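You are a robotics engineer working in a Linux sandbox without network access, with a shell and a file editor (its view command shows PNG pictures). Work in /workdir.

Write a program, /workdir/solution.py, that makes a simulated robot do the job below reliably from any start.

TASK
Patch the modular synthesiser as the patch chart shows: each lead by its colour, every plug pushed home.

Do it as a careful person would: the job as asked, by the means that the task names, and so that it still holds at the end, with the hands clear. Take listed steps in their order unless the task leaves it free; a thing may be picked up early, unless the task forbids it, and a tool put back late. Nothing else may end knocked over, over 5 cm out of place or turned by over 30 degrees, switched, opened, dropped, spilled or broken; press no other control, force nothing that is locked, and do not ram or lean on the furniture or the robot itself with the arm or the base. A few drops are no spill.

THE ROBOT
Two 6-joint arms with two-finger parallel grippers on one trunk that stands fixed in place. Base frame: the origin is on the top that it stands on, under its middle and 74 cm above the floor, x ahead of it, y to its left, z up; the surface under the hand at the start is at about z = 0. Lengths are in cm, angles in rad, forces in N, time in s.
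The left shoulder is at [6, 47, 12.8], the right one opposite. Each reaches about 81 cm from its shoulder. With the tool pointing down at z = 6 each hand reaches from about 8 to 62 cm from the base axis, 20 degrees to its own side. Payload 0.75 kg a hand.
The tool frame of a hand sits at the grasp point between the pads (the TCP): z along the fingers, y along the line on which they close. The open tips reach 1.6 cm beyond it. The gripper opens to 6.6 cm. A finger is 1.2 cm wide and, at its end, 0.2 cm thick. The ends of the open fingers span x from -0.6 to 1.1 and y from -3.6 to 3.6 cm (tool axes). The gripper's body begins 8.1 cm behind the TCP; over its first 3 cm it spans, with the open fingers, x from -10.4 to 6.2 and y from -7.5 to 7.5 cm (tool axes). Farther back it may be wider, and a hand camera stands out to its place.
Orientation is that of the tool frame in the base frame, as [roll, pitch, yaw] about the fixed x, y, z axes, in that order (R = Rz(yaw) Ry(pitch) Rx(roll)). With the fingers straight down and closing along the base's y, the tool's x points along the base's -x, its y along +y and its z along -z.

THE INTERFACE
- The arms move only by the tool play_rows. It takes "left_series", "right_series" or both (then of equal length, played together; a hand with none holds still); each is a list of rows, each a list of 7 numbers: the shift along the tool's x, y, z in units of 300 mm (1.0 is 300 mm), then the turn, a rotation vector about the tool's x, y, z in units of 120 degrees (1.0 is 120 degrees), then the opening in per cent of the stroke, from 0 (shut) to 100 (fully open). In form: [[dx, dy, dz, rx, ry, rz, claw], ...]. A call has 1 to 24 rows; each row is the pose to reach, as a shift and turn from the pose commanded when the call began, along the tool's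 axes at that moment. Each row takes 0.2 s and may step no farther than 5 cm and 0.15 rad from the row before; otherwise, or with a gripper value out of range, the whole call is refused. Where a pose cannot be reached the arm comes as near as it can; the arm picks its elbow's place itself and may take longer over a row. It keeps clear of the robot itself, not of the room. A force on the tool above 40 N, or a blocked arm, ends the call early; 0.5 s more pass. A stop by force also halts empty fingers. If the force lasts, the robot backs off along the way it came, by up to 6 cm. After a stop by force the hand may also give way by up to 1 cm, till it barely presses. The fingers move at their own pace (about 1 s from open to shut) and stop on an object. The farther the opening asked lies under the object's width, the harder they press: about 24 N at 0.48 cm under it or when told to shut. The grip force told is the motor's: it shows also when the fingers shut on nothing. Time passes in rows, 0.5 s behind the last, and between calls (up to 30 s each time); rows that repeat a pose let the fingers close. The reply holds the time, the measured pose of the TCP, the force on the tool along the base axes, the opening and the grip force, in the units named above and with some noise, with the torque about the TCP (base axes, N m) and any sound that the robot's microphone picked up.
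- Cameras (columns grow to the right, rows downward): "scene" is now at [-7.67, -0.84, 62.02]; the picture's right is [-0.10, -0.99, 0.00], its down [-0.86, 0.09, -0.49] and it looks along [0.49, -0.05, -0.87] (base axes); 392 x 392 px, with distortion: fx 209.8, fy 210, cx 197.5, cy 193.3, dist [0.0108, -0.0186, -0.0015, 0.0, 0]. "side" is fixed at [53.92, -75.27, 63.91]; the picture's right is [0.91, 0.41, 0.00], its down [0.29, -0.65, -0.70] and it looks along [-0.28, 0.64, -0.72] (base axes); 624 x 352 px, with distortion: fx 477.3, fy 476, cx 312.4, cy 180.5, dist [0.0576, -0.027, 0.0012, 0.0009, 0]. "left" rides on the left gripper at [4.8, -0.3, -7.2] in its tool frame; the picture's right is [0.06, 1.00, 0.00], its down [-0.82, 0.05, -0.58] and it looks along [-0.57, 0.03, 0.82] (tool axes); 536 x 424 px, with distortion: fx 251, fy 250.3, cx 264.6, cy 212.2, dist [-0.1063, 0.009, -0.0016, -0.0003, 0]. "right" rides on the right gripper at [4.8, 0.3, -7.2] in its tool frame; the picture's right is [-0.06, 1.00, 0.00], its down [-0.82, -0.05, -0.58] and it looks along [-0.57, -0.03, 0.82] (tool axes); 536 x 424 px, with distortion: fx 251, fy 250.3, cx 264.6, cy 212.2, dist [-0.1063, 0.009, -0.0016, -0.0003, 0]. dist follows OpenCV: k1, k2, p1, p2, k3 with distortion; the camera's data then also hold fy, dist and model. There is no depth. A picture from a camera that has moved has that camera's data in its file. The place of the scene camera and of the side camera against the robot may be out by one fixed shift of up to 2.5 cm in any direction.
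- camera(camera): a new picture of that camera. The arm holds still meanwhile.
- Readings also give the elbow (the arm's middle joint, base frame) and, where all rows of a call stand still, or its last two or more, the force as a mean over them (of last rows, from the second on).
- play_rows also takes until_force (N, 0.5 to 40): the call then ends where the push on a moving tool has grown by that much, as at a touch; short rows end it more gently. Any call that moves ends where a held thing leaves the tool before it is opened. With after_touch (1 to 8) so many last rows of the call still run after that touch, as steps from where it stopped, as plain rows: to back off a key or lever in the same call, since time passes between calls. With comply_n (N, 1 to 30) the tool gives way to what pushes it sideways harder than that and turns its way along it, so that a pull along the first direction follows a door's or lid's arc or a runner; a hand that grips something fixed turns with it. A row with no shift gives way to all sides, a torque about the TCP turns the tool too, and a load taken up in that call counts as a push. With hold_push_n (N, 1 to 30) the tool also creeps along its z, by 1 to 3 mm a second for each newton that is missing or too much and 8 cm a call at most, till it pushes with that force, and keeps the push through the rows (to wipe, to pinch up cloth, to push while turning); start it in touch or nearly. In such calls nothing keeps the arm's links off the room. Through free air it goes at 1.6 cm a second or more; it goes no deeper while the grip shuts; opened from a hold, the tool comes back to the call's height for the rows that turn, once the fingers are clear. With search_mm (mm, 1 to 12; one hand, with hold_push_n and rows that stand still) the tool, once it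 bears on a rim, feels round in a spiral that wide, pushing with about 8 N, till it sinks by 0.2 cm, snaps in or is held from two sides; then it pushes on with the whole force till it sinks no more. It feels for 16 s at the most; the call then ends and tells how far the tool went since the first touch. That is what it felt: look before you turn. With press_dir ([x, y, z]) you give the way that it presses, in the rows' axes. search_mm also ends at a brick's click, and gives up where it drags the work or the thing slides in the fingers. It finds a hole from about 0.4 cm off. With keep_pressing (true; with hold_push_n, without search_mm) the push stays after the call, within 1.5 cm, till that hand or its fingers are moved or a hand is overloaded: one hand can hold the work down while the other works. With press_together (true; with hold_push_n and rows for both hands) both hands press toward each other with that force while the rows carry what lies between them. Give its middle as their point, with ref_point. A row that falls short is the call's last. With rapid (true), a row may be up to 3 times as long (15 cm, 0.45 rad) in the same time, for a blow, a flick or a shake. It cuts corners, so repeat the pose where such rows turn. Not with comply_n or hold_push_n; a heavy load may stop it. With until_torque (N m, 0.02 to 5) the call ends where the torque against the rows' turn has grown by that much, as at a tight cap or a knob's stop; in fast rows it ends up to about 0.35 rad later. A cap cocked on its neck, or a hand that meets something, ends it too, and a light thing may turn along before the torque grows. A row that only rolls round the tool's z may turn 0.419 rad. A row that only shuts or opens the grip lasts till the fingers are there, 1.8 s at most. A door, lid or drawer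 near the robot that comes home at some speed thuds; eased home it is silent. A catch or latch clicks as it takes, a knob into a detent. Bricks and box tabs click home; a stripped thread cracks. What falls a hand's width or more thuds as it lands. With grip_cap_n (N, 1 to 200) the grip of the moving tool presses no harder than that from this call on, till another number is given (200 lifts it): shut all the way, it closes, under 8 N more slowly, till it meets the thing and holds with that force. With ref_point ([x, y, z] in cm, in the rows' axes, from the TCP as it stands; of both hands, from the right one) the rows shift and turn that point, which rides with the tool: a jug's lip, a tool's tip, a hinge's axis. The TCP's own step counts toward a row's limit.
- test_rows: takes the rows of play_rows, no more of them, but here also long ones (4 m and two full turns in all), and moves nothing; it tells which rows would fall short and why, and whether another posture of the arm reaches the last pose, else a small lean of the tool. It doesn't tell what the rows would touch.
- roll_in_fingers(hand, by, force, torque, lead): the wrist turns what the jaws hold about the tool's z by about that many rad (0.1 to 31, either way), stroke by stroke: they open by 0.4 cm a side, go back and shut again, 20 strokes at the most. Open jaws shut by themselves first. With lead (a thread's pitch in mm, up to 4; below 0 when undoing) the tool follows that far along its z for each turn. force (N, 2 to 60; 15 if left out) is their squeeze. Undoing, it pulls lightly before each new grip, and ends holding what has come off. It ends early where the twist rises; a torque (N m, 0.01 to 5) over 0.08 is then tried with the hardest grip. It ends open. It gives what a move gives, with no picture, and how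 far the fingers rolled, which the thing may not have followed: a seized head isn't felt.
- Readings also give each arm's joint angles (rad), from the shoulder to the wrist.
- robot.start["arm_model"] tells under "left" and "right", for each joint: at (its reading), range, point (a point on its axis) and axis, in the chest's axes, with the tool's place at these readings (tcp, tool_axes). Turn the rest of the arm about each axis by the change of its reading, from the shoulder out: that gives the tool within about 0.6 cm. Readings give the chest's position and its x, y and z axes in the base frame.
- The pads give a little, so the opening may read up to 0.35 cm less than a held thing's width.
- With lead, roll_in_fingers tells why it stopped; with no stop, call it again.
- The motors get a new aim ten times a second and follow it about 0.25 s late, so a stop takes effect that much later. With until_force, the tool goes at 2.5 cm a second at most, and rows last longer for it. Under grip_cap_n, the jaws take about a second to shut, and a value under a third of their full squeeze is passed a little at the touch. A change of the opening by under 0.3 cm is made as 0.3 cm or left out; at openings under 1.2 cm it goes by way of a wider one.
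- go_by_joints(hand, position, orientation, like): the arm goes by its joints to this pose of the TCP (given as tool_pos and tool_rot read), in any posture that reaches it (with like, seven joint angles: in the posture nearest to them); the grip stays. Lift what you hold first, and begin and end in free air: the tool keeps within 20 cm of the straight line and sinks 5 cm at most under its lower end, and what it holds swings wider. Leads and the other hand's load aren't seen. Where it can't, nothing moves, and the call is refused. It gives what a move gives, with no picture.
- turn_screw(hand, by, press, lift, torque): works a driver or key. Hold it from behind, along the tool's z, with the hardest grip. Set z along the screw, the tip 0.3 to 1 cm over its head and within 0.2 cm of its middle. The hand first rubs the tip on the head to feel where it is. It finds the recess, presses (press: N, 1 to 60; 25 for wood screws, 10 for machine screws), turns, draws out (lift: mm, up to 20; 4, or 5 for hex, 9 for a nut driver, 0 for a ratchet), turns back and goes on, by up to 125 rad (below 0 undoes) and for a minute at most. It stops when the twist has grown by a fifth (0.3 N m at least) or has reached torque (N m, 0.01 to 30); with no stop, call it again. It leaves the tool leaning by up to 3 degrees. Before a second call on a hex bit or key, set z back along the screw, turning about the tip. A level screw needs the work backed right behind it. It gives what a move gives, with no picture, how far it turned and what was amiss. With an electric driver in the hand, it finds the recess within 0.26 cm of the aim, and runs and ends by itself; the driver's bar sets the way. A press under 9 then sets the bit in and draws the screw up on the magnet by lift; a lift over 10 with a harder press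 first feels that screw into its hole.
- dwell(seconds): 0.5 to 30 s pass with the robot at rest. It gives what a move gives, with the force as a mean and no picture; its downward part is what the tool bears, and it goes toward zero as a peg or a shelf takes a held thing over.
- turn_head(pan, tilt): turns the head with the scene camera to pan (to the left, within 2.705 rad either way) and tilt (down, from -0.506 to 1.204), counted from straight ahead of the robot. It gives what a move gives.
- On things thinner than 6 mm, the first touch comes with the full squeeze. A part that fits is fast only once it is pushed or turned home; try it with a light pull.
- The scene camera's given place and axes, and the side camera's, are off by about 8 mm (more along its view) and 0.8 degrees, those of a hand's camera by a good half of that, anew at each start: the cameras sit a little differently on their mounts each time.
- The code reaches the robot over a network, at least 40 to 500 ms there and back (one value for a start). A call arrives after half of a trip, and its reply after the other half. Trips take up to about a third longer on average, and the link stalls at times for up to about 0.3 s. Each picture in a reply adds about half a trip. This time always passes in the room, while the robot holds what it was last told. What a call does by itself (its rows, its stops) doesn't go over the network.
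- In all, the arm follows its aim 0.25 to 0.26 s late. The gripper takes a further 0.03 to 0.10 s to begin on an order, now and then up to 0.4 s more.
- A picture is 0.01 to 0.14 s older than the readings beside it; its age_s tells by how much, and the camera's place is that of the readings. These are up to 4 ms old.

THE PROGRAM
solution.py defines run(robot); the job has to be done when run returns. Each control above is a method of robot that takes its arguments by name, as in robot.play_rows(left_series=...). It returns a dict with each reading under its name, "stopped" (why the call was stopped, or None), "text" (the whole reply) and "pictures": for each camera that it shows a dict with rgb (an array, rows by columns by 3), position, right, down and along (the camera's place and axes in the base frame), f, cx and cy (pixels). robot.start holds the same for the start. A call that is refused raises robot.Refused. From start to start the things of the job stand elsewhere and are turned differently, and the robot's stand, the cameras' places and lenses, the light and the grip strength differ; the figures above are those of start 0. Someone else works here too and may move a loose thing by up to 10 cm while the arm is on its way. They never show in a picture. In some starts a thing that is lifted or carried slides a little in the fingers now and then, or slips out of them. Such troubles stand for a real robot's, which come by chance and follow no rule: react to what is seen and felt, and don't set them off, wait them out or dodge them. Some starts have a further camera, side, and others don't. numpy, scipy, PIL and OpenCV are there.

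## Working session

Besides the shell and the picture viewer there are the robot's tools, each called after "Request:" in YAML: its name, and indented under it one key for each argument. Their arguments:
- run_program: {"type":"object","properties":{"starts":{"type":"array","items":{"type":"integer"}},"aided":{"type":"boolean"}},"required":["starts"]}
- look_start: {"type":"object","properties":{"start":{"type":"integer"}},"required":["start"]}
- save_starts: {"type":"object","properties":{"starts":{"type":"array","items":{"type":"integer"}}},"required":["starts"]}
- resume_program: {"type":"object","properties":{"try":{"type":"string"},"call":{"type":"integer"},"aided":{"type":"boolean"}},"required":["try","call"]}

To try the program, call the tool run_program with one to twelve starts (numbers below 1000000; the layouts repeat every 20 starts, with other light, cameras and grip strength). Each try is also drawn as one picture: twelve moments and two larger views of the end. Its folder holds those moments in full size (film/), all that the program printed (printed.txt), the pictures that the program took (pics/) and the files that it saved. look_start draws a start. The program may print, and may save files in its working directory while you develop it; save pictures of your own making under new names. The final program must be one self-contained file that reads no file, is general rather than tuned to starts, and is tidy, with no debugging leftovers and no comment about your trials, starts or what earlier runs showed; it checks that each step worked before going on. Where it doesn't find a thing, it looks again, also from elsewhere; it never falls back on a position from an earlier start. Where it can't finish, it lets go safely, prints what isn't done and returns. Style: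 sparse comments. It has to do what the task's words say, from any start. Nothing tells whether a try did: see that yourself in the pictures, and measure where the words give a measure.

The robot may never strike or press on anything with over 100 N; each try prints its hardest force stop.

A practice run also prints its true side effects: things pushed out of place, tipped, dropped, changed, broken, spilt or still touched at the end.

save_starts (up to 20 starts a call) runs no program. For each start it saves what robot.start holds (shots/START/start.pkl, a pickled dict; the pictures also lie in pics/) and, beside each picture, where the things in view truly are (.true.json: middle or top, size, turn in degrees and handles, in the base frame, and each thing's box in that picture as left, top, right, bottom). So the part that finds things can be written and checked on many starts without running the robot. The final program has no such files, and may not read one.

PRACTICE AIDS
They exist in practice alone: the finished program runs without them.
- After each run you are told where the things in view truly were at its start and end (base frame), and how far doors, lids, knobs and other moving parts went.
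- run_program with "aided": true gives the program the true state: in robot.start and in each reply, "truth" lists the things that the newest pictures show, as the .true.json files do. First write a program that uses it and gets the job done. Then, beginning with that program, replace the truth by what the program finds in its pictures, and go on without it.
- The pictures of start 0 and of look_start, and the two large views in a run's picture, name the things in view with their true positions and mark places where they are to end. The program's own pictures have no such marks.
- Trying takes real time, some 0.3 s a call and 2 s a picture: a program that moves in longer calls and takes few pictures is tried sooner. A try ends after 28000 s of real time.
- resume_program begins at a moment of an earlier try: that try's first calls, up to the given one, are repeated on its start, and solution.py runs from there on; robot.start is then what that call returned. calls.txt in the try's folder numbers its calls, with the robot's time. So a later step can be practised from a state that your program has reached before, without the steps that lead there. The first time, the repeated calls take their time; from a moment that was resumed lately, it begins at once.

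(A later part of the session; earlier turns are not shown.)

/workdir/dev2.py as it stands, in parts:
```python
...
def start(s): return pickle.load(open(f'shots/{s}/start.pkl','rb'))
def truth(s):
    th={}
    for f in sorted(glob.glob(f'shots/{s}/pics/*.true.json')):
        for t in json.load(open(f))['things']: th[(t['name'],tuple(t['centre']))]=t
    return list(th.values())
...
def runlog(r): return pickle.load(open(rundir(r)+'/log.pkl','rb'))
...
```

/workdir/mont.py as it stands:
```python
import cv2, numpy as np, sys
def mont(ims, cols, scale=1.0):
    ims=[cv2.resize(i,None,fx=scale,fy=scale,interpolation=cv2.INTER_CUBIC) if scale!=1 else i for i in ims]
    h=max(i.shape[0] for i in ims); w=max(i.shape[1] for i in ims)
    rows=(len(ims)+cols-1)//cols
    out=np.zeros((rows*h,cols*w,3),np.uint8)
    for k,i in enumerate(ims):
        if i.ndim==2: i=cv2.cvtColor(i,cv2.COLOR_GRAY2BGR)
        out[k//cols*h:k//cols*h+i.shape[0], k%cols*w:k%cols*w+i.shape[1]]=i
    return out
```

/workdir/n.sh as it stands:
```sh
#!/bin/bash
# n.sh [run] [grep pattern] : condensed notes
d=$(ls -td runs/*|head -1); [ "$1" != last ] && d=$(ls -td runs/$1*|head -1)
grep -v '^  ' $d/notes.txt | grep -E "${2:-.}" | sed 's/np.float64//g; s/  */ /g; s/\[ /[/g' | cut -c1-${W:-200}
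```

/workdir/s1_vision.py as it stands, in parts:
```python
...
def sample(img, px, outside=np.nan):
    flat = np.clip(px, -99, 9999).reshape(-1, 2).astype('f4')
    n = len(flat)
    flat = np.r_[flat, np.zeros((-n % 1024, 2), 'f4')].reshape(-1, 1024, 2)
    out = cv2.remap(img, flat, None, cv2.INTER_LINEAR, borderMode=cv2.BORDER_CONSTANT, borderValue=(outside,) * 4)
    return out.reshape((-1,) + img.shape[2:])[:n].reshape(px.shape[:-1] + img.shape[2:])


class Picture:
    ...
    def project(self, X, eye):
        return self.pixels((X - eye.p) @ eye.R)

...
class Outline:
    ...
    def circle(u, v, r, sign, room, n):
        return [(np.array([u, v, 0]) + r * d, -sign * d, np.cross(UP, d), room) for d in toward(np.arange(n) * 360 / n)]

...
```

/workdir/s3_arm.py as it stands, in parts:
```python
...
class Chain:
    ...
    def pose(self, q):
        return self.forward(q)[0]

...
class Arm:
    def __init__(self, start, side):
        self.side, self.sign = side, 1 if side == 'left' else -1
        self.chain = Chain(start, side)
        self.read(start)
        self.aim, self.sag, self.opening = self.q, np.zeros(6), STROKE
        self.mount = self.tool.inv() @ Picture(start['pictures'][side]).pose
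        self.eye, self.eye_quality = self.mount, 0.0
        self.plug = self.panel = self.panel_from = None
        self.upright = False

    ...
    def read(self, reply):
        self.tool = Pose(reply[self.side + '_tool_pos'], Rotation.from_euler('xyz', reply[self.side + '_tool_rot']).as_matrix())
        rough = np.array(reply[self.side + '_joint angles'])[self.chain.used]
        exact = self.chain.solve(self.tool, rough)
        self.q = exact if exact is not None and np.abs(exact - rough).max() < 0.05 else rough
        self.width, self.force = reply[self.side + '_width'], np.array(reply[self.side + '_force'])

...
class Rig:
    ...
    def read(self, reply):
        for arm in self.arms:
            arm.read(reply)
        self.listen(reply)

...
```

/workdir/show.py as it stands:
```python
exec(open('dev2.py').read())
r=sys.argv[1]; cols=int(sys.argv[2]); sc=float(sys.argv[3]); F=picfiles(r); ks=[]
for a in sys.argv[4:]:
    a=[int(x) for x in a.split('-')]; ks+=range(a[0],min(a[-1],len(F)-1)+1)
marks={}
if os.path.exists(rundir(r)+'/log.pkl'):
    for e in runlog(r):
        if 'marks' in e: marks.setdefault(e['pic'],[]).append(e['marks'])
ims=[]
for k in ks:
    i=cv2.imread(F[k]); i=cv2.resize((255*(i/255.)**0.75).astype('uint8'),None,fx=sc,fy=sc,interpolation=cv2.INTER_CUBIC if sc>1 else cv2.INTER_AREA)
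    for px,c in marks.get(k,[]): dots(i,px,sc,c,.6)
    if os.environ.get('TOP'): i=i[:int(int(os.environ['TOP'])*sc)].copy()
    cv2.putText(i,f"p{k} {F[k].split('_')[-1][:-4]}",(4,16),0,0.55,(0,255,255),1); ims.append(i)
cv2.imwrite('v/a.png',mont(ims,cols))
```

View /workdir/v/a.png

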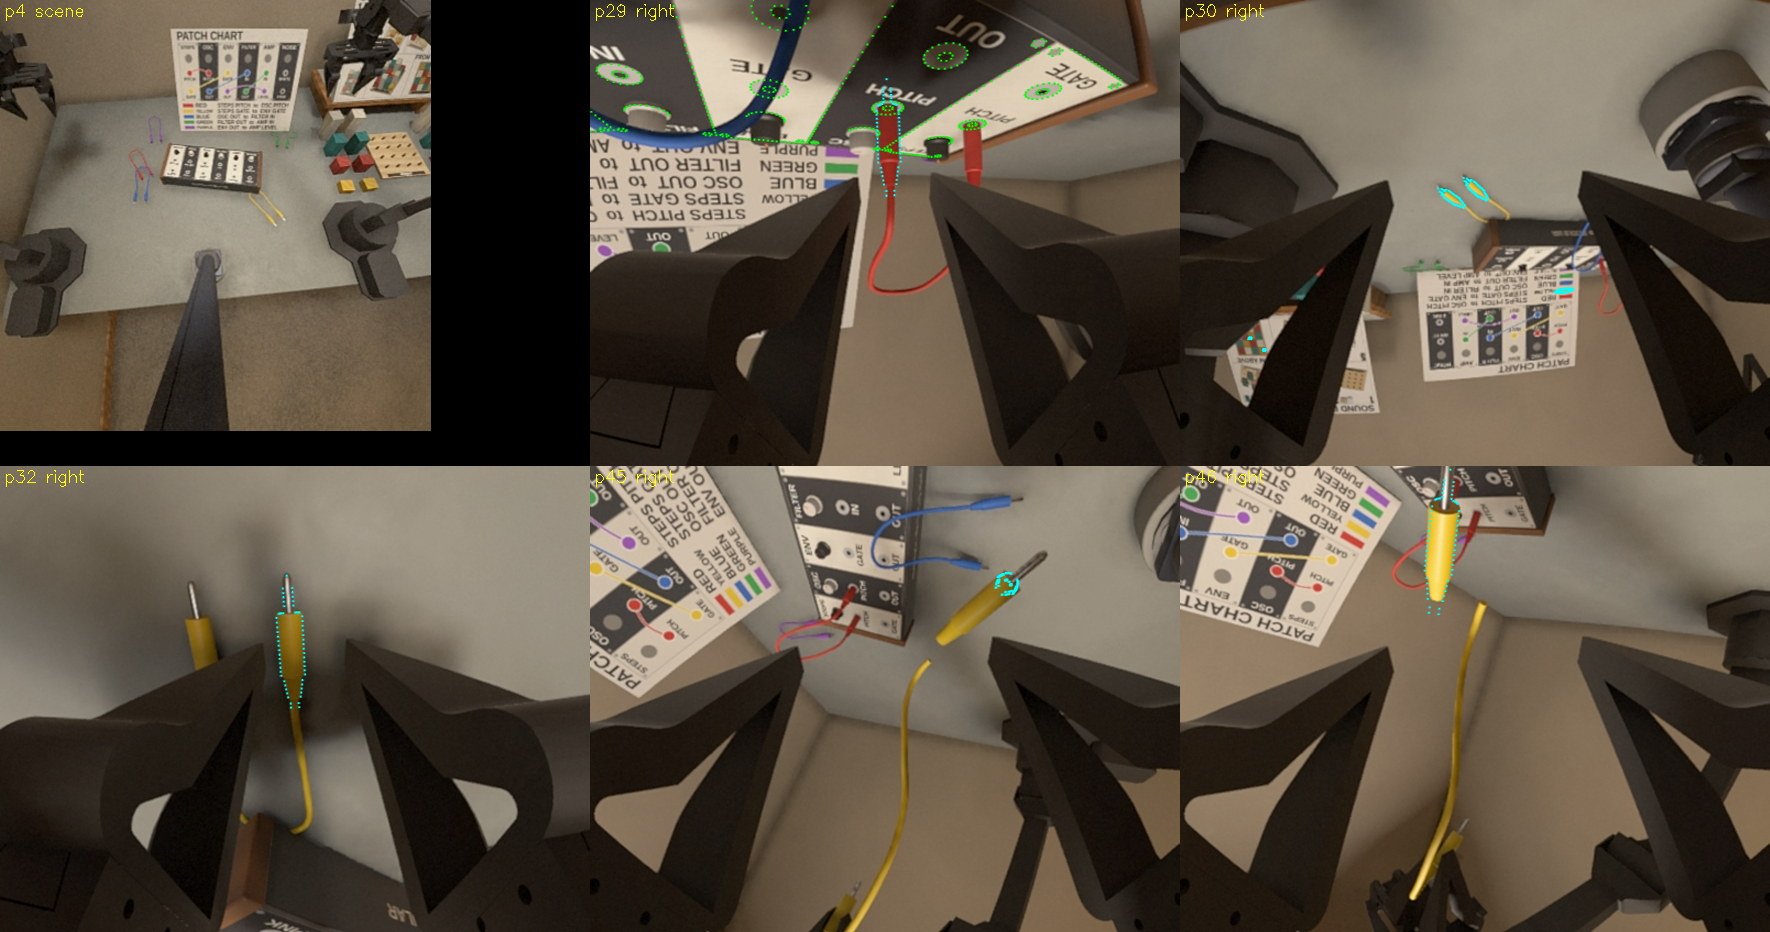

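```bash
cd /workdir && cat > t18.py <<'E'
exec(open('dev2.py').read())
r=sys.argv[1]; last={}
for e in runlog(r):
    if 'truth' in e:
        for t in e['truth']:
            if 'plug' in t['name'] and len(sys.argv)<3: continue
            k=t['name']; v=(tuple(t['centre']),t.get('turn'))
            if 'plug' in k: continue
            if k not in last or np.abs(np.array(v[0])-last[k][0]).max()>0.15:
                if k in last or 'synth' in k: print(e['call'],e['pic'],k,v,t.get('tilt'))
                last[k]=v
E
python3 t18.py 024_start41 | head -30; python3 - <<'E'
import cv2,glob
a=[cv2.imread(f) for f in (glob.glob('/workdir/runs/024_start41*/pics/000_scene.png')+['/workdir/shots/1/pics/000_scene.png'])]
print([x.shape for x in a])
import numpy as np
cv2.imwrite('/workdir/v/a.png',np.hstack([cv2.resize(x[80:260,100:300],None,fx=4,fy=4,interpolation=cv2.INTER_CUBIC) for x in a]))
E
```

```text
1 1 red synth lead ((40.8, 23.0, 0.2), None) None
1 1 yellow synth lead ((19.8, -18.8, 0.2), None) None
1 1 blue synth lead ((32.4, 20.8, 0.6), None) None
1 1 green synth lead ((47.2, -33.1, 0.2), None) None
1 1 purple synth lead ((57.2, 17.1, 0.2), None) None
1 1 modular synthesiser ((32.6, -3.9, 3.1), None) 0
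19 9 red synth lead ((21.9, -1.4, 31.9), None) None
19 9 blue synth lead ((20.5, 2.5, 35.6), None) None
21 10 red synth lead ((21.4, -1.8, 31.9), None) None
21 10 blue synth lead ((20.4, 2.3, 35.6), None) None
32 13 red synth lead ((20.2, -0.1, 32.0), None) None
32 13 blue synth lead ((26.2, -1.6, 5.7), None) None
46 18 red synth lead ((36.5, 7.2, 17.8), None) None
51 20 red synth lead ((38.0, 7.2, 16.1), None) None
69 24 red synth lead ((38.0, 7.4, 14.9), None) None
72 25 red synth lead ((35.9, 6.4, 14.8), None) None
77 27 red synth lead ((38.0, 6.3, 13.3), None) None
96 29 red synth lead ((38.0, 5.9, 12.4), None) None
96 29 blue synth lead ((25.8, -2.0, 5.5), None) None
109 33 red synth lead ((37.7, 6.3, 12.4), None) None
109 33 yellow synth lead ((19.1, -1.7, 25.7), None) None
109 33 blue synth lead ((24.2, -0.9, 5.2), None) None
109 33 modular synthesiser ((31.2, -2.8, 3.1), None) 0
111 34 yellow synth lead ((19.7, -3.5, 25.5), None) None
113 35 yellow synth lead ((20.3, -3.0, 25.5), None) None
115 36 yellow synth lead ((19.5, -2.7, 25.5), None) None
130 41 yellow synth lead ((19.0, 2.2, 30.1), None) None
134 43 yellow synth lead ((26.2, -0.5, 33.1), None) None
136 44 yellow synth lead ((25.8, 1.1, 33.3), None) None
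140 45 yellow synth lead ((18.6, 0.7, 30.1), None) None
[(392, 392, 3), (392, 392, 3)]
```

View /workdir/v/a.png

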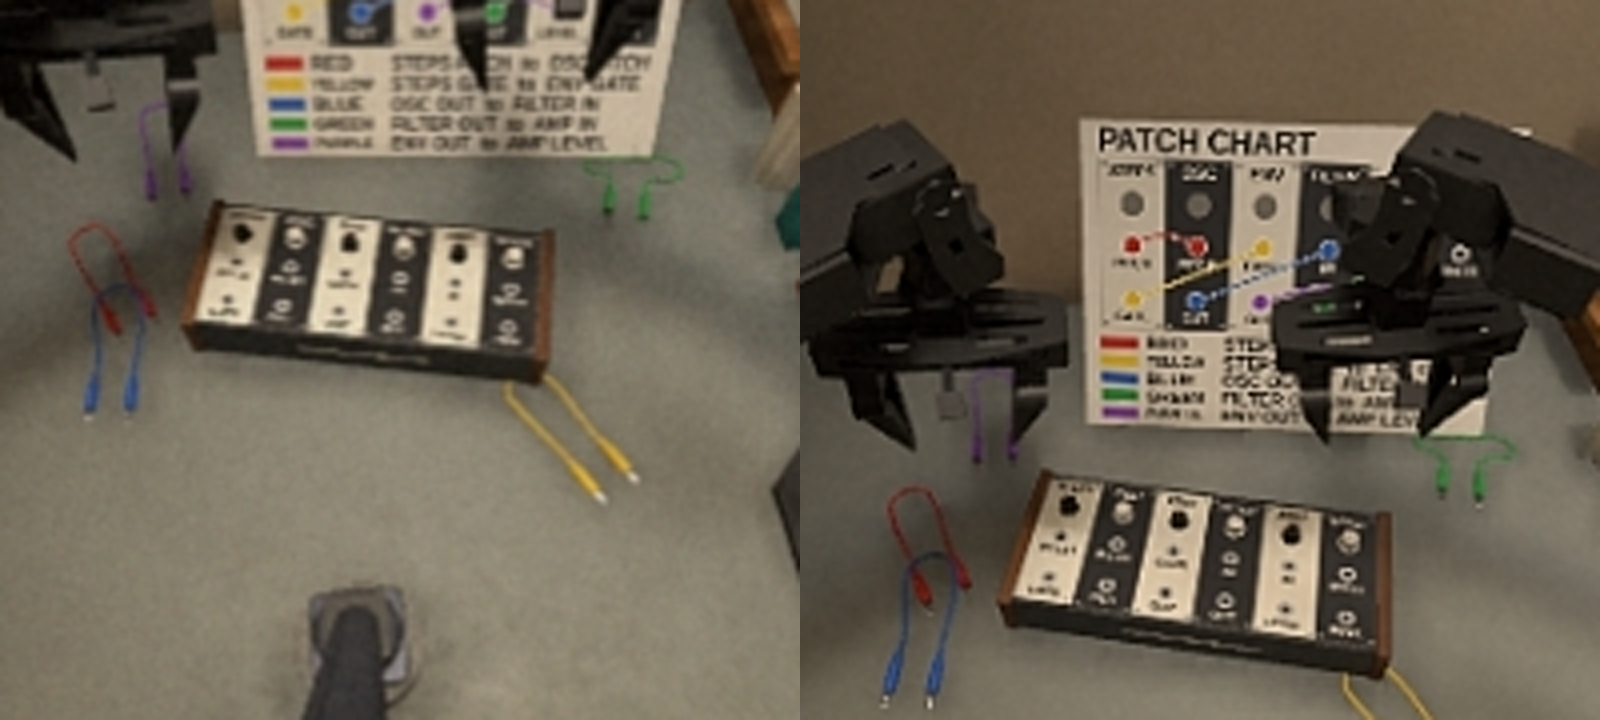

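```bash
cd /workdir && sed -i "s/if 'plug' in k: continue/if 'plug' in k or 'lead' in k: continue/" t18.py && for s in 40 41 42 43 44 45; do echo $s; python3 t18.py 024_start$s; done; cat > t19.py <<'E'
exec(open('dev2.py').read())
ims=[]
g=np.stack(np.meshgrid(np.arange(72,0,-.2),np.arange(52,-52,-.2),0.3,indexing='ij'),-1)[:,:,0]
for s in map(int,sys.argv[1:]):
    st=start(s); best=None
    out=[]
    for cam in ('scene','left','right','side'):
        if cam not in st['pictures']: continue
        p=Picture(st['pictures'][cam]); im=sample(p.data['rgb'].astype('f4'),p.project(g,p.pose),0)
        behind=((g-p.pose.p)@p.pose.R[:,2])<3; im[behind]=0
        out.append(im)
    im=out[0].copy()
    for o in out[1:]:
        dark=(cv2.GaussianBlur(im.max(2),(0,0),2)<45)&(cv2.GaussianBlur(o.max(2),(0,0),2)>55); im[dark]=o[dark]
    im=(255*(im[...,::-1]/255)**.7).astype('uint8').copy()
    for t in truth(s):
        if 'plug' in t['name']:
            c=dict(red=(0,0,255),yellow=(0,255,255),blue=(255,0,0),green=(0,255,0),purple=(255,0,255))[t['name'].split()[0]]
            cv2.circle(im,(int((52-t['centre'][1])*5),int((72-t['centre'][0])*5)),9,c,1)
    cv2.putText(im,str(s),(4,20),0,.7,(0,255,255),2); ims.append(im)
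cv2.imwrite('v/a.png',mont(ims,4))
E
python3 t19.py 0 1 2 3 4 5 6 7 8 9 10 11
```

```text
40
1 1 modular synthesiser ((30.2, -3.7, 3.1), None) 0
41
1 1 modular synthesiser ((32.6, -3.9, 3.1), None) 0
109 33 modular synthesiser ((31.2, -2.8, 3.1), None) 0
42
1 1 modular synthesiser ((33.7, -1.2, 3.1), None) 0
95 28 yellow block ((21.5, -55.8, 1.3), None) 0
97 29 yellow block ((21.5, -47.8, 1.3), None) 0
97 29 yellow block ((21.5, -55.8, 1.3), None) 0
173 48 yellow block ((21.5, -47.8, 1.3), None) 0
43
1 1 modular synthesiser ((31.7, -1.9, 3.1), None) 0
44
1 1 modular synthesiser ((32.4, -3.7, 3.1), None) 0
45
1 1 modular synthesiser ((36.1, -2.7, 3.1), None) 0
```

View /workdir/v/a.png

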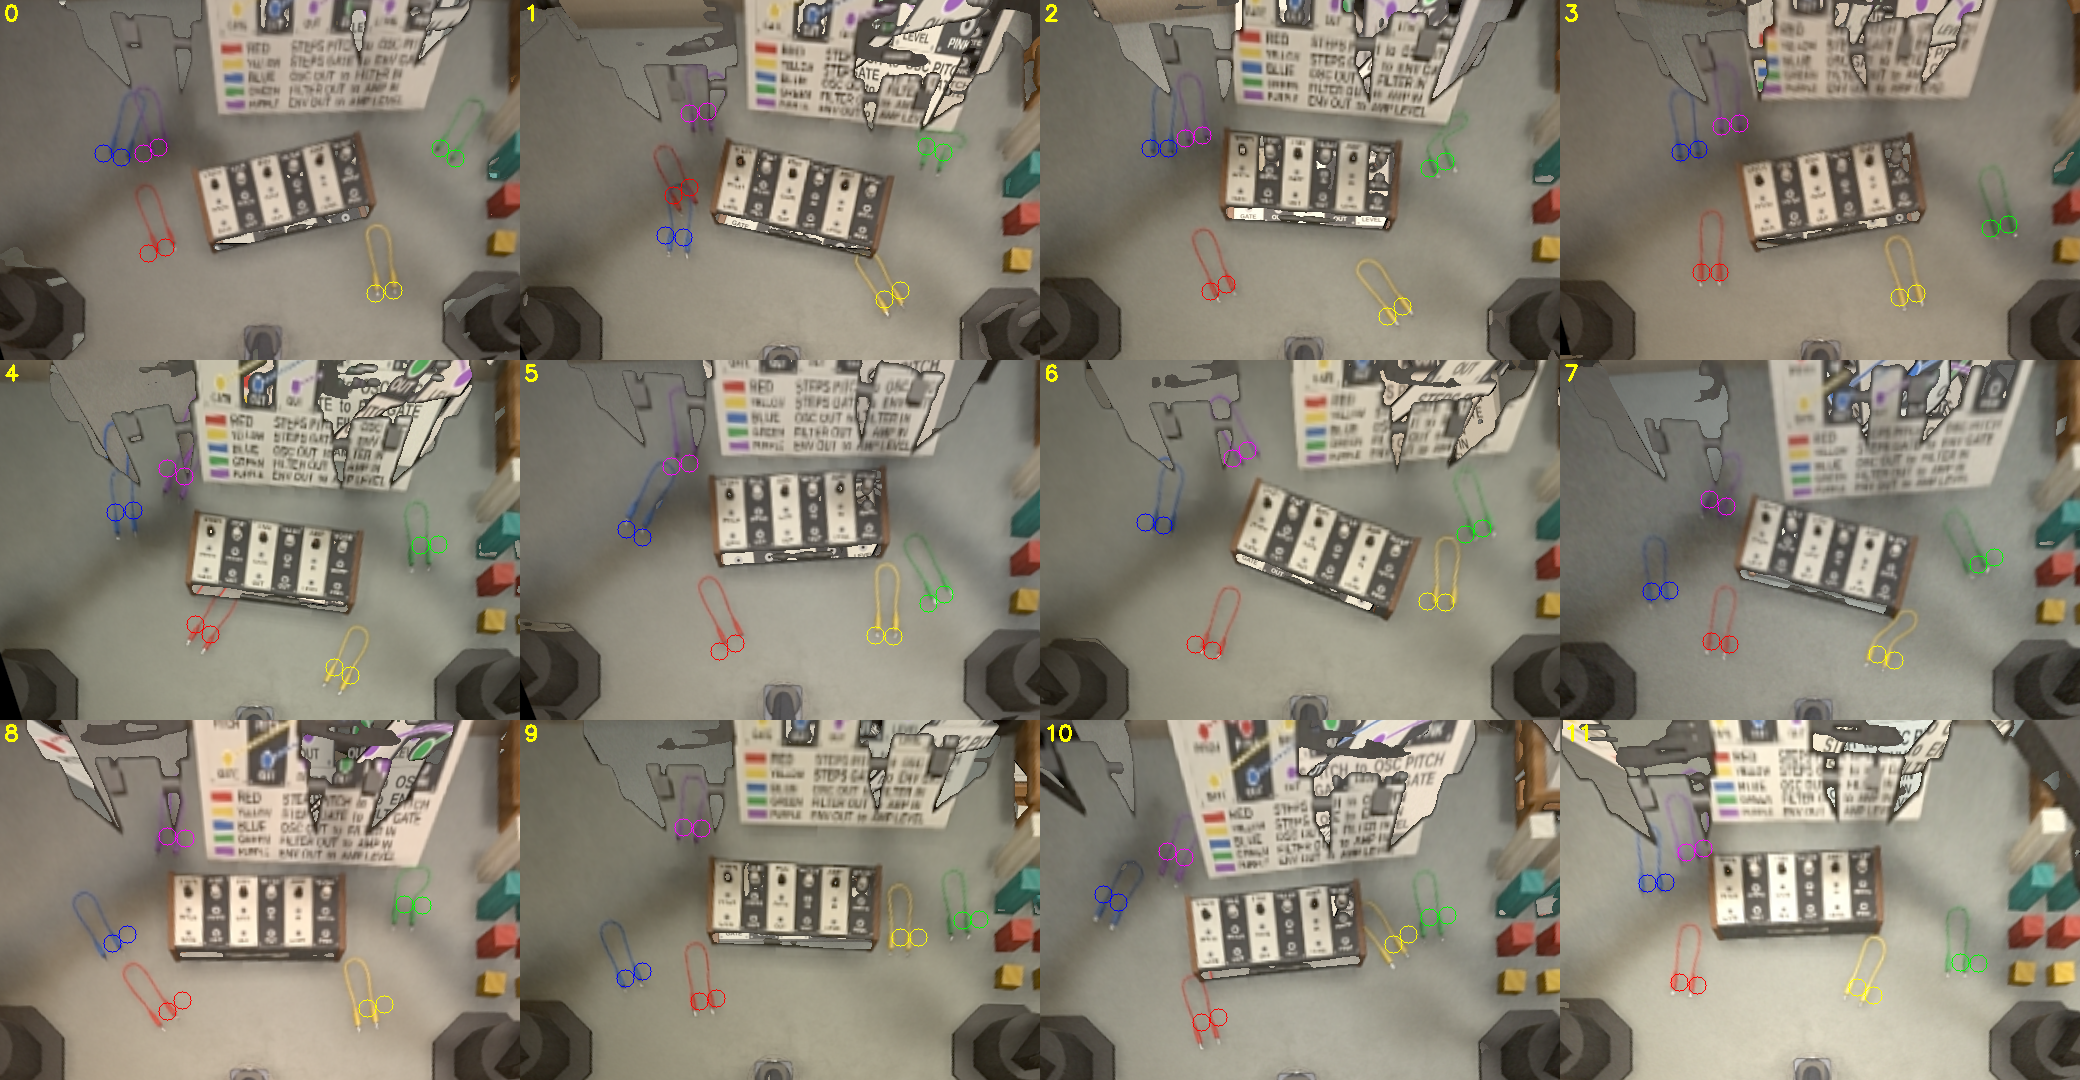

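```bash
cd /workdir && W=200 ./n.sh 024_start41 '^\[(17[7-9]|180|28[1-9]|29[0-5]|46[7-9]|4[7-9][0-9]) ' | grep -v CHECK | head -70; python3 show.py 024_start41 5 0.68 57 58 89-92 139-148
```

```text
[178 p57] hanging 0.36 [13.82 -4.54 20.28] [0.48 -0.02 -0.87] 0.82 [([20.4, -5.5, 36.4], 29), ([16.2, -5.4, 20.1], 47)]
[178 p57] hanging 0.36 [13.66 -3.11 21.04] [0.46 -0.07 -0.89] 0.76 [([20.4, -5.5, 36.4], 29), ([16.2, -5.4, 20.1], 47)]
[180 p58] hanging 0.36 [14.67 -2.5 19.75] [0.67 0.07 -0.74] 0.94 [([20.4, -5.5, 36.4], 29), ([16.2, -2.9, 20.0], 53)]
[180 p58] hanging 0.36 [9.92 -3.46 19.7 ] [0.41 -0.03 -0.91] 0.4 [([20.4, -5.5, 36.4], 29), ([16.2, -2.9, 20.0], 53)]
[180 p58] hanging 0.36 [14.61 -2.45 19.81] [0.44 0.72 -0.53] 0.86 [([20.4, -5.5, 36.4], 29), ([16.2, -2.9, 20.0], 53)]
[180 p58] hanging 0.36 [9.87 -3.12 19.89] [0.31 0.74 -0.6 ] 0.4 [([20.4, -5.5, 36.4], 29), ([16.2, -2.9, 20.0], 53)]
[180 p58] SETBACK no plug hangs where it can be taken
[282 p87] hanging 0.36 [18.42 -0.49 20.38] [0.01 0.01 -1. ] 0.86 [([20.8, 5.7, 36.6], 33), ([18.9, -0.3, 21.0], 13)]
[284 p88] hanging 0.36 [19.59 -1.14 19.88] [0.02 0.12 -0.99] 0.96 [([20.8, 5.7, 36.6], 33), ([18.9, -0.3, 21.0], 13)]
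[284 p88] hanging 0.36 [19.6 -1.13 19.87] [0.07 0.15 -0.99] 0.96 [([20.8, 5.7, 36.6], 33), ([18.9, -0.3, 21.0], 13)]
[284 p88] axes 43.98 60.84 [0.71 0.34 0.62]
[284 p88] take 3.07 0.21 10.98
[286 p89] hanging 0.36 [19.79 -0.91 20.28] [0.08 0.15 -0.99] 0.94 [([20.8, 5.7, 36.6], 33), ([18.9, -0.3, 21.0], 13)]
[286 p89] take 3.13 0.0 7.99
[288 p90] hanging 0.36 [19.56 -0.89 20.42] [0.07 0.15 -0.99] 0.9 [([20.8, 5.7, 36.6], 33), ([18.9, -0.3, 21.0], 13)]
[289 p90] taken 0.82 [1.73 0. 2.08] 48.75
[289 p90] watch [-6.36 4.96 13.1 ] -99.81 35.0
[294 p91] panel right 315 0.78 [31.09 -4.14 4.07]
[295 p92] panel left 27 0.11 [33.62 -1.12 2.5 ]
[295 p92] panel left 309 0.8 [31.09 -3.32 6.67]
[295 p92] plug [0.36, 0.64] in hand [2.06 0.08 1.75] [0.76 0.04 0.65] face [2.65 -3.76 4.93] axis [-0.06 0.04] [([36.6, -0.1, 14.9], 21), ([26.7, -4.1, 11.1], 4)]
[295 p92] plug [0.32, 0.64] in hand [2.05 0.09 1.76] [0.75 0.05 0.66] face [2.65 -3.75 4.93] axis [-0.07 0.04] [([36.6, -0.1, 14.9], 21), ([26.7, -4.1, 11.1], 4)]
[295 p92] SETBACK the held plug is not made out
[470 p139] hanging 0.36 [22.53 -2.44 18.7 ] [-0.02 -0. -1. ] 0.72 [([20.6, 5.0, 39.2], 70), ([22.7, -1.9, 19.4], 6)]
[472 p140] hanging 0.36 [19.87 -2.84 18.73] [-0.11 0.09 -0.99] 0.96 [([20.5, 5.0, 39.2], 70), ([19.4, -1.9, 19.5], 7)]
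[472 p140] hanging 0.36 [19.88 -2.83 18.73] [-0.41 -0.33 -0.85] 0.76 [([20.5, 5.0, 39.2], 70), ([19.4, -1.9, 19.5], 7)]
[472 p140] axes 125.56 50.35 [0.85 0.02 0.52]
[472 p140] take 2.6 1.26 11.69
[474 p141] hanging 0.36 [23.94 0.17 21.56] [-0.02 -0.38 -0.93] 0.44 [([20.5, 5.1, 39.2], 70), ([27.0, -3.5, 20.3], 16)]
[474 p141] hanging 0.24 [23.94 0.06 21.56] [-0.01 -0.37 -0.93] 0.46 [([20.5, 5.1, 39.2], 70), ([27.0, -3.5, 20.3], 16)]
[474 p141] take 2.89 0.0 9.83
[476 p142] hanging 0.36 [19.01 -0.84 20.66] [-0.05 -0.21 -0.98] 0.84 [([20.5, 5.1, 39.3], 70), ([16.9, -2.4, 19.7], 13)]
[476 p142] take 2.76 0.01 6.93
[479 p143] taken 0.0 [1.78 0. 2.07] 55.96
[480 p143] SETBACK the hanging plug was missed
[484 p145] hanging 0.36 [15.25 -2.05 19.47] [-0.17 0.18 -0.97] 0.84 [([20.4, 5.2, 39.4], 70), ([15.2, -1.2, 20.3], 13)]
[486 p146] hanging 0.36 [17.18 -1.69 18.73] [-0.09 0.13 -0.99] 0.88 [([20.4, 5.2, 39.4], 70), ([17.3, -0.9, 19.8], 8)]
[486 p146] hanging 0.36 [17.24 -1.54 18.36] [0.18 0.39 -0.9 ] 0.72 [([20.4, 5.2, 39.4], 70), ([17.3, -0.9, 19.8], 8)]
[486 p146] axes 65.72 77.71 [0.74 0.26 0.62]
[486 p146] take 6.4 0.74 19.32
[488 p147] hanging 0.24 [18.81 -0.86 19.51] [0.54 0.24 -0.81] 0.26 [([20.4, 5.2, 39.4], 70), ([17.4, -0.9, 19.8], 8)]
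[488 p147] take 2.89 0.02 16.96
[490 p148] hanging 0.24 [19.67 -1.95 19.08] [-0.43 0.85 -0.3 ] 0.2 [([20.4, 5.2, 39.4], 69), ([17.8, -0.5, 19.8], 9)]
[491 p148] taken 0.0 [2.03 0. 2.28] 50.59
[492 p148] SETBACK the hanging plug was missed
[492 p148] Traceback (most recent call last):
[492 p148] t 748.8 real time 1482.76 cpu 28.66
```

View /workdir/v/a.png

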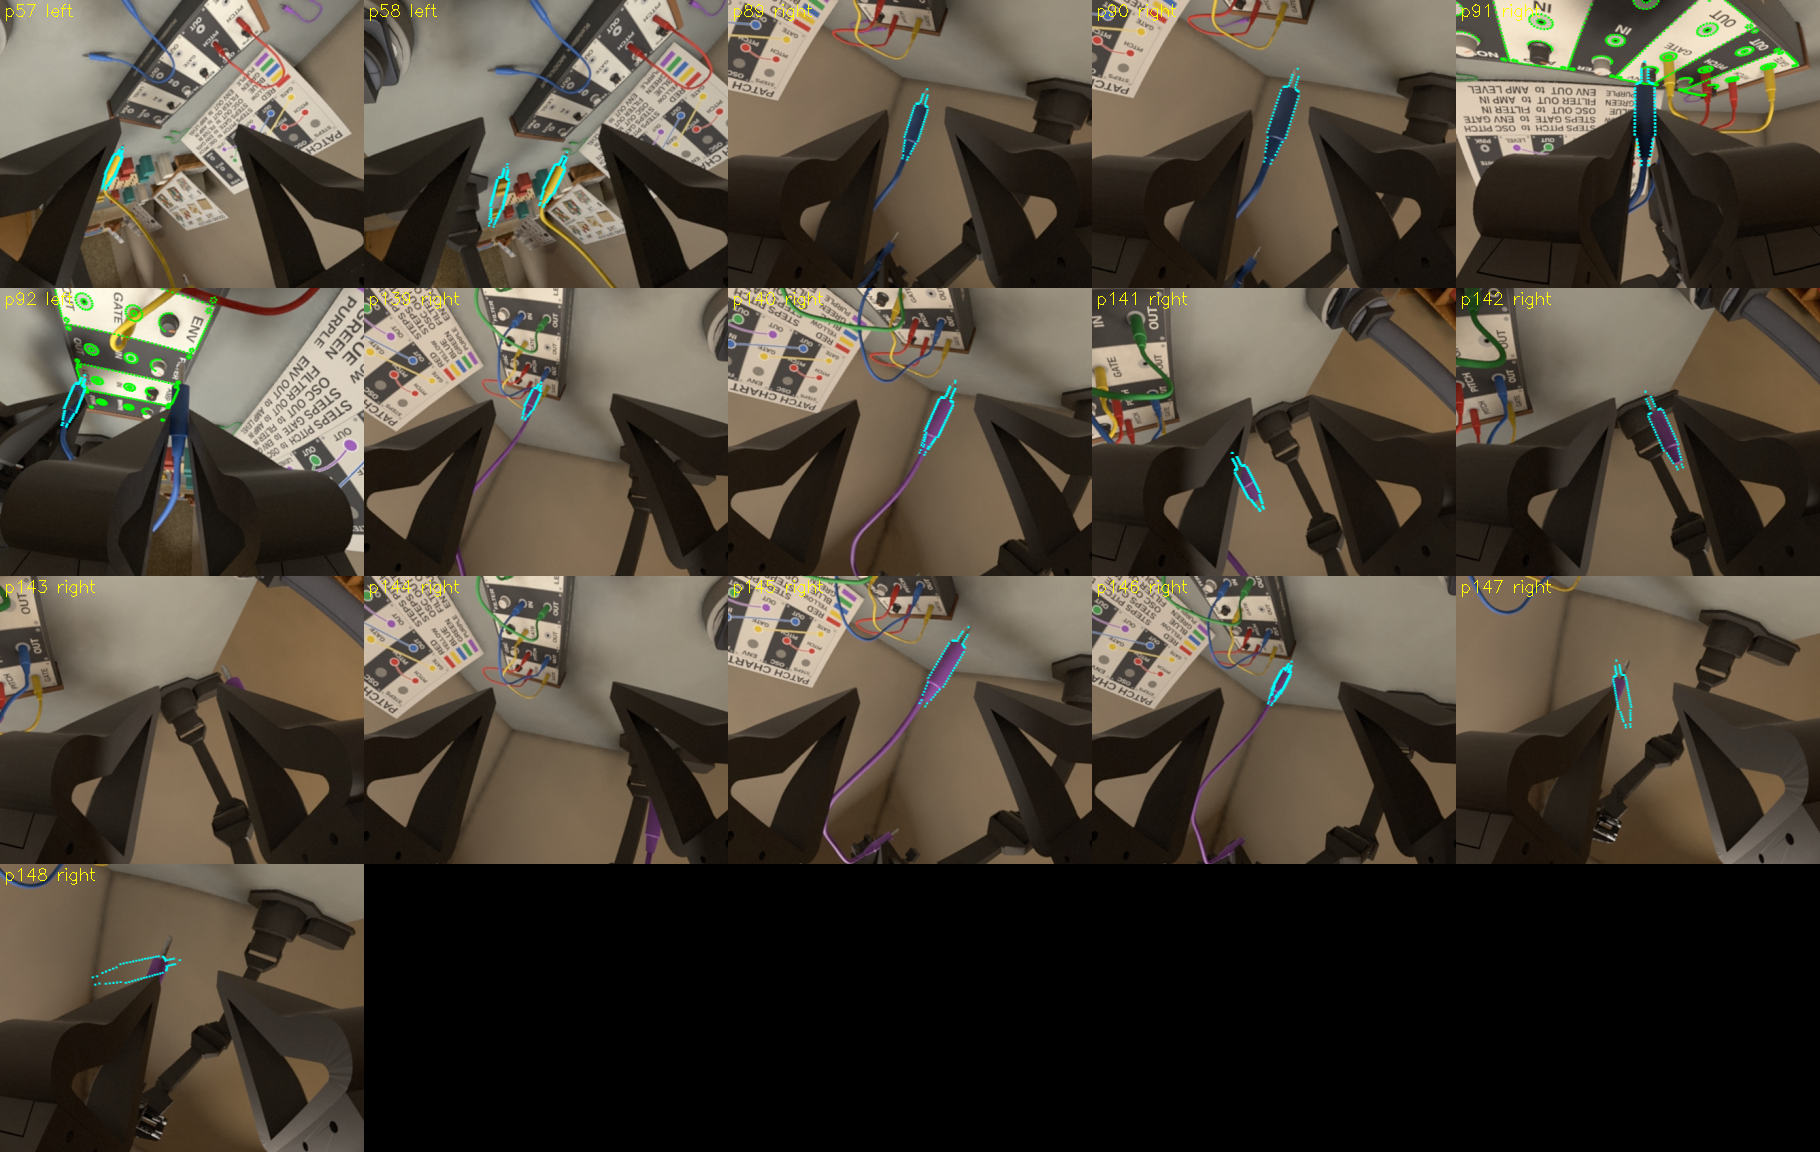

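```bash
cd /workdir && cat > tk.py <<'E'
import re,glob,sys,numpy as np
np.set_printoptions(precision=1,suppress=True)
num=lambda s:np.array([float(x) for x in re.findall(r'-?\d+\.?\d*',s)])
for d in sorted(sum([glob.glob(f'runs/{r}*') for r in sys.argv[1:]],[])):
    pics={};est=None;last=None;ax=''
    for l in open(d+'/notes.txt'):
        if '] ' not in l or l[0]!='[': continue
        h,b=l.replace('np.float64','').split('] ',1)
        if b.startswith('hanging'):
            v=num(b); tr=v[8:].reshape(-1,4) if len(v)>8 else None
            if tr is not None and len(tr): pics[h.split()[1]]=tr[tr[:,2].argmin()]
            if v[7]>.5: last=v
        elif b.startswith('axes'):
            v=num(b); P=np.array(list(pics.values())); ax=f'swing {np.abs(np.diff(P[:,:3],axis=0)).max():.1f} z {P[-1,2]:.0f} tilt {P[-1,3]:.0f} est {np.degrees(np.arccos(-last[6])):.0f} head {v[0]:.0f} lean {v[1]:.0f}'
        elif b.startswith('leaning'): ax+=' LB'
        elif b.startswith('taken'):
            v=num(b); print(d[9:],h[1:],ax,'w',v[0],'ang',round(v[4]),end=''); pics={}; ax='(again)'; print()
        elif b.startswith('SETBACK'): print('   ',h[1:],b.strip()); pics={}
E
python3 tk.py 024 | cut -c6-
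```

```text
40 26 p12 swing 0.8 z 20 tilt 7 est 0 head 41 lean 55 w 0.79 ang 52
40 39 p16 swing 0.0 z 19 tilt 13 est 14 head -61 lean 66 w 0.79 ang 50
40 111 p34 swing 1.2 z 20 tilt 8 est 8 head -43 lean 58 w 0.84 ang 49
40 126 p39 swing 0.0 z 20 tilt 11 est 8 head 70 lean 53 w 0.84 ang 52
40 223 p62 swing 2.7 z 21 tilt 8 est 14 head 46 lean 66 w 0.82 ang 51
40 236 p66 swing 0.0 z 20 tilt 8 est 11 head -69 lean 55 w 0.84 ang 51
40 309 p84 swing 1.0 z 22 tilt 6 est 0 head -41 lean 55 w 0.79 ang 50
40 322 p88 swing 0.0 z 21 tilt 9 est 8 head 40 lean 53 w 0.79 ang 51
86 p106 SETBACK the plug does not go in
40 399 p110 swing 0.0 z 20 tilt 11 est 8 head 41 lean 55 w 0.79 ang 51
40 476 p127 swing 2.8 z 21 tilt 7 est 26 head 66 lean 78 w 0.79 ang 50
40 489 p131 swing 0.0 z 19 tilt 12 est 14 head -61 lean 66 w 0.77 ang 50
27 p140 SETBACK the plug sits badly in the fingers
52 p145 SETBACK the plug is not in its jack
40 563 p149 swing 0.2 z 21 tilt 16 est 18 head -63 lean 69 w 0.82 ang 49
40 580 p155 swing 0.0 z 20 tilt 22 est 14 head 61 lean 66 w 0.79 ang 50
41 26 p12 swing 1.3 z 19 tilt 7 est 8 head 58 lean 58 w 0.82 ang 50
41 41 p17 swing 0.0 z 20 tilt 13 est 8 head -41 lean 55 w 0.81 ang 50
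13 p35 SETBACK no plug hangs where it can be taken
41 124 p40 swing 0.1 z 13 tilt 15 est 8 head -41 lean 55 w 0.84 ang 49
41 137 p44 swing 0.0 z 18 tilt 39 est 45 head 126 lean 50 w 0.0 ang 56
38 p44 SETBACK the hanging plug was missed
42 p46 SETBACK no plug hangs where it can be taken
41 172 p56 swing 0.2 z 23 tilt 37 est 42 head 106 lean 55 w 0.82 ang 53
80 p58 SETBACK no plug hangs where it can be taken
41 191 p63 swing 0.0 z 20 tilt 53 est 52 head -42 lean 48 w 0.84 ang 60
41 276 p86 swing 0.0 z 23 tilt 5 est 11 head -38 lean 50 w 0.81 ang 57
41 289 p90 swing 0.0 z 21 tilt 13 est 8 head 44 lean 61 w 0.82 ang 49
95 p92 SETBACK the held plug is not made out
41 310 p97 swing 0.0 z 21 tilt 15 est 11 head 60 lean 64 w 0.84 ang 49
41 379 p115 swing 1.0 z 27 tilt 3 est 16 head -102 lean 50 LB w 0.85 ang 64
41 396 p121 swing 0.0 z 24 tilt 4 est 8 head 38 lean 50 w 0.85 ang 56
41 479 p143 swing 3.3 z 20 tilt 7 est 32 head 126 lean 50 w 0.0 ang 56
80 p143 SETBACK the hanging plug was missed
41 491 p148 swing 2.1 z 20 tilt 8 est 26 head 66 lean 78 w 0.0 ang 51
92 p148 SETBACK the hanging plug was missed
42 26 p12 swing 0.6 z 21 tilt 7 est 8 head 38 lean 50 w 0.84 ang 53
42 39 p16 swing 0.0 z 20 tilt 12 est 14 head -61 lean 66 w 0.84 ang 52
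42 110 p33 swing 0.4 z 22 tilt 8 est 14 head -93 lean 53 w 0.84 ang 48
42 123 p37 swing 0.0 z 20 tilt 14 est 8 head 44 lean 61 w 0.77 ang 49
42 190 p54 swing 2.1 z 22 tilt 8 est 11 head 45 lean 64 w 0.84 ang 52
42 203 p58 swing 0.0 z 21 tilt 9 est 11 head -70 lean 53 w 0.84 ang 50
42 280 p75 swing 2.6 z 23 tilt 37 est 40 head -45 lean 81 w 0.79 ang 47
42 297 p81 swing 0.0 z 16 tilt 27 est 18 head 48 lean 69 w 0.81 ang 49
28 p88 SETBACK the held plug is not made out
42 360 p96 swing 0.0 z 19 tilt 10 est 14 head -87 lean 50 w 0.84 ang 53
42 434 p115 swing 3.1 z 20 tilt 7 est 38 head 67 lean 81 w 0.79 ang 39
42 447 p119 swing 0.0 z 18 tilt 11 est 11 head -60 lean 64 w 0.81 ang 52
83 p128 SETBACK the plug sits badly in the fingers
42 514 p136 swing 0.0 z 20 tilt 19 est 11 head 60 lean 64 w 0.73 ang 50
39 p141 SETBACK the plug is not home
72 p146 SETBACK the plug is not home
05 p152 SETBACK the plug is not home
38 p157 SETBACK the plug is not home
67 p162 SETBACK the plug is not home
43 28 p13 swing 1.1 z 22 tilt 8 est 0 head 41 lean 55 w 0.81 ang 50
43 41 p17 swing 0.0 z 20 tilt 7 est 71 head -40 lean 53 w 0.8 ang 51
06 p36 SETBACK the plug sits badly in the fingers
43 140 p46 swing 0.0 z 23 tilt 36 est 41 head 94 lean 73 LB w 0.84 ang 56
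43 226 p70 swing 0.7 z 21 tilt 7 est 8 head -41 lean 55 w 0.84 ang 50
43 241 p75 swing 0.0 z 21 tilt 6 est 11 head 72 lean 50 w 0.8 ang 51
43 316 p94 swing 2.2 z 22 tilt 7 est 18 head 48 lean 69 w 0.82 ang 48
43 331 p99 swing 0.0 z 19 tilt 8 est 0 head -40 lean 53 w 0.81 ang 50
43 419 p122 swing 2.0 z 20 tilt 7 est 20 head -64 lean 72 w 0.82 ang 51
43 434 p127 swing 0.0 z 20 tilt 13 est 11 head 60 lean 64 w 0.79 ang 50
43 509 p146 swing 2.9 z 22 tilt 7 est 40 head 97 lean 81 w 0.0 ang 48
10 p146 SETBACK the hanging plug was missed
43 519 p150 swing 0.1 z 22 tilt 7 est 11 head 40 lean 53 w 0.79 ang 54
43 534 p155 swing 0.0 z 20 tilt 10 est 8 head -43 lean 58 w 0.82 ang 50
44 30 p14 swing 0.3 z 21 tilt 7 est 8 head 44 lean 61 LB w 0.82 ang 55
44 45 p19 swing 0.0 z 20 tilt 14 est 8 head -59 lean 61 w 0.82 ang 50
44 143 p43 swing 1.0 z 21 tilt 7 est 0 head -38 lean 50 w 0.82 ang 52
44 156 p47 swing 0.0 z 21 tilt 13 est 16 head 61 lean 66 w 0.82 ang 50
44 243 p66 swing 2.5 z 24 tilt 8 est 33 head 67 lean 81 w 0.82 ang 49
44 258 p71 swing 0.0 z 20 tilt 13 est 8 head -41 lean 55 w 0.82 ang 49
44 340 p92 swing 2.5 z 22 tilt 6 est 11 head -25 lean 53 LB w 0.62 ang 59
44 348 p95 (again) w 0.55 ang 59
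49 p95 SETBACK the hanging plug was missed
44 362 p101 swing 0.0 z 22 tilt 8 est 11 head -43 lean 58 w 0.82 ang 50
44 377 p106 swing 0.0 z 21 tilt 12 est 14 head 61 lean 66 w 0.82 ang 50
44 455 p126 swing 2.9 z 22 tilt 8 est 23 head 117 lean 50 w 0.82 ang 53
44 472 p132 swing 0.0 z 20 tilt 9 est 8 head -44 lean 61 LB w 0.82 ang 57
63 p154 SETBACK the plug is not home
45 28 p13 swing 0.2 z 21 tilt 7 est 0 head 40 lean 53 w 0.78 ang 52
45 41 p17 swing 0.0 z 21 tilt 11 est 14 head -61 lean 66 w 0.78 ang 50
23 p35 SETBACK the plug is not in its jack
45 158 p45 swing 0.3 z 20 tilt 38 est 39 head 64 lean 78 w 0.74 ang 49
45 239 p67 swing 0.8 z 23 tilt 8 est 8 head -44 lean 61 w 0.83 ang 51
45 256 p73 swing 0.0 z 21 tilt 9 est 0 head 38 lean 50 LB w 0.78 ang 57
45 328 p92 swing 2.5 z 22 tilt 6 est 11 head 23 lean 50 LB w 0.83 ang 59
45 343 p97 swing 0.0 z 22 tilt 10 est 11 head -69 lean 55 w 0.81 ang 49
45 418 p114 swing 2.1 z 22 tilt 10 est 18 head -48 lean 69 w 0.78 ang 51
45 433 p119 swing 0.0 z 20 tilt 20 est 16 head 48 lean 69 w 0.83 ang 50
45 505 p137 swing 2.6 z 22 tilt 8 est 16 head 102 lean 50 w 0.78 ang 57
45 518 p141 swing 0.0 z 22 tilt 11 est 14 head -61 lean 66 w 0.83 ang 50
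```

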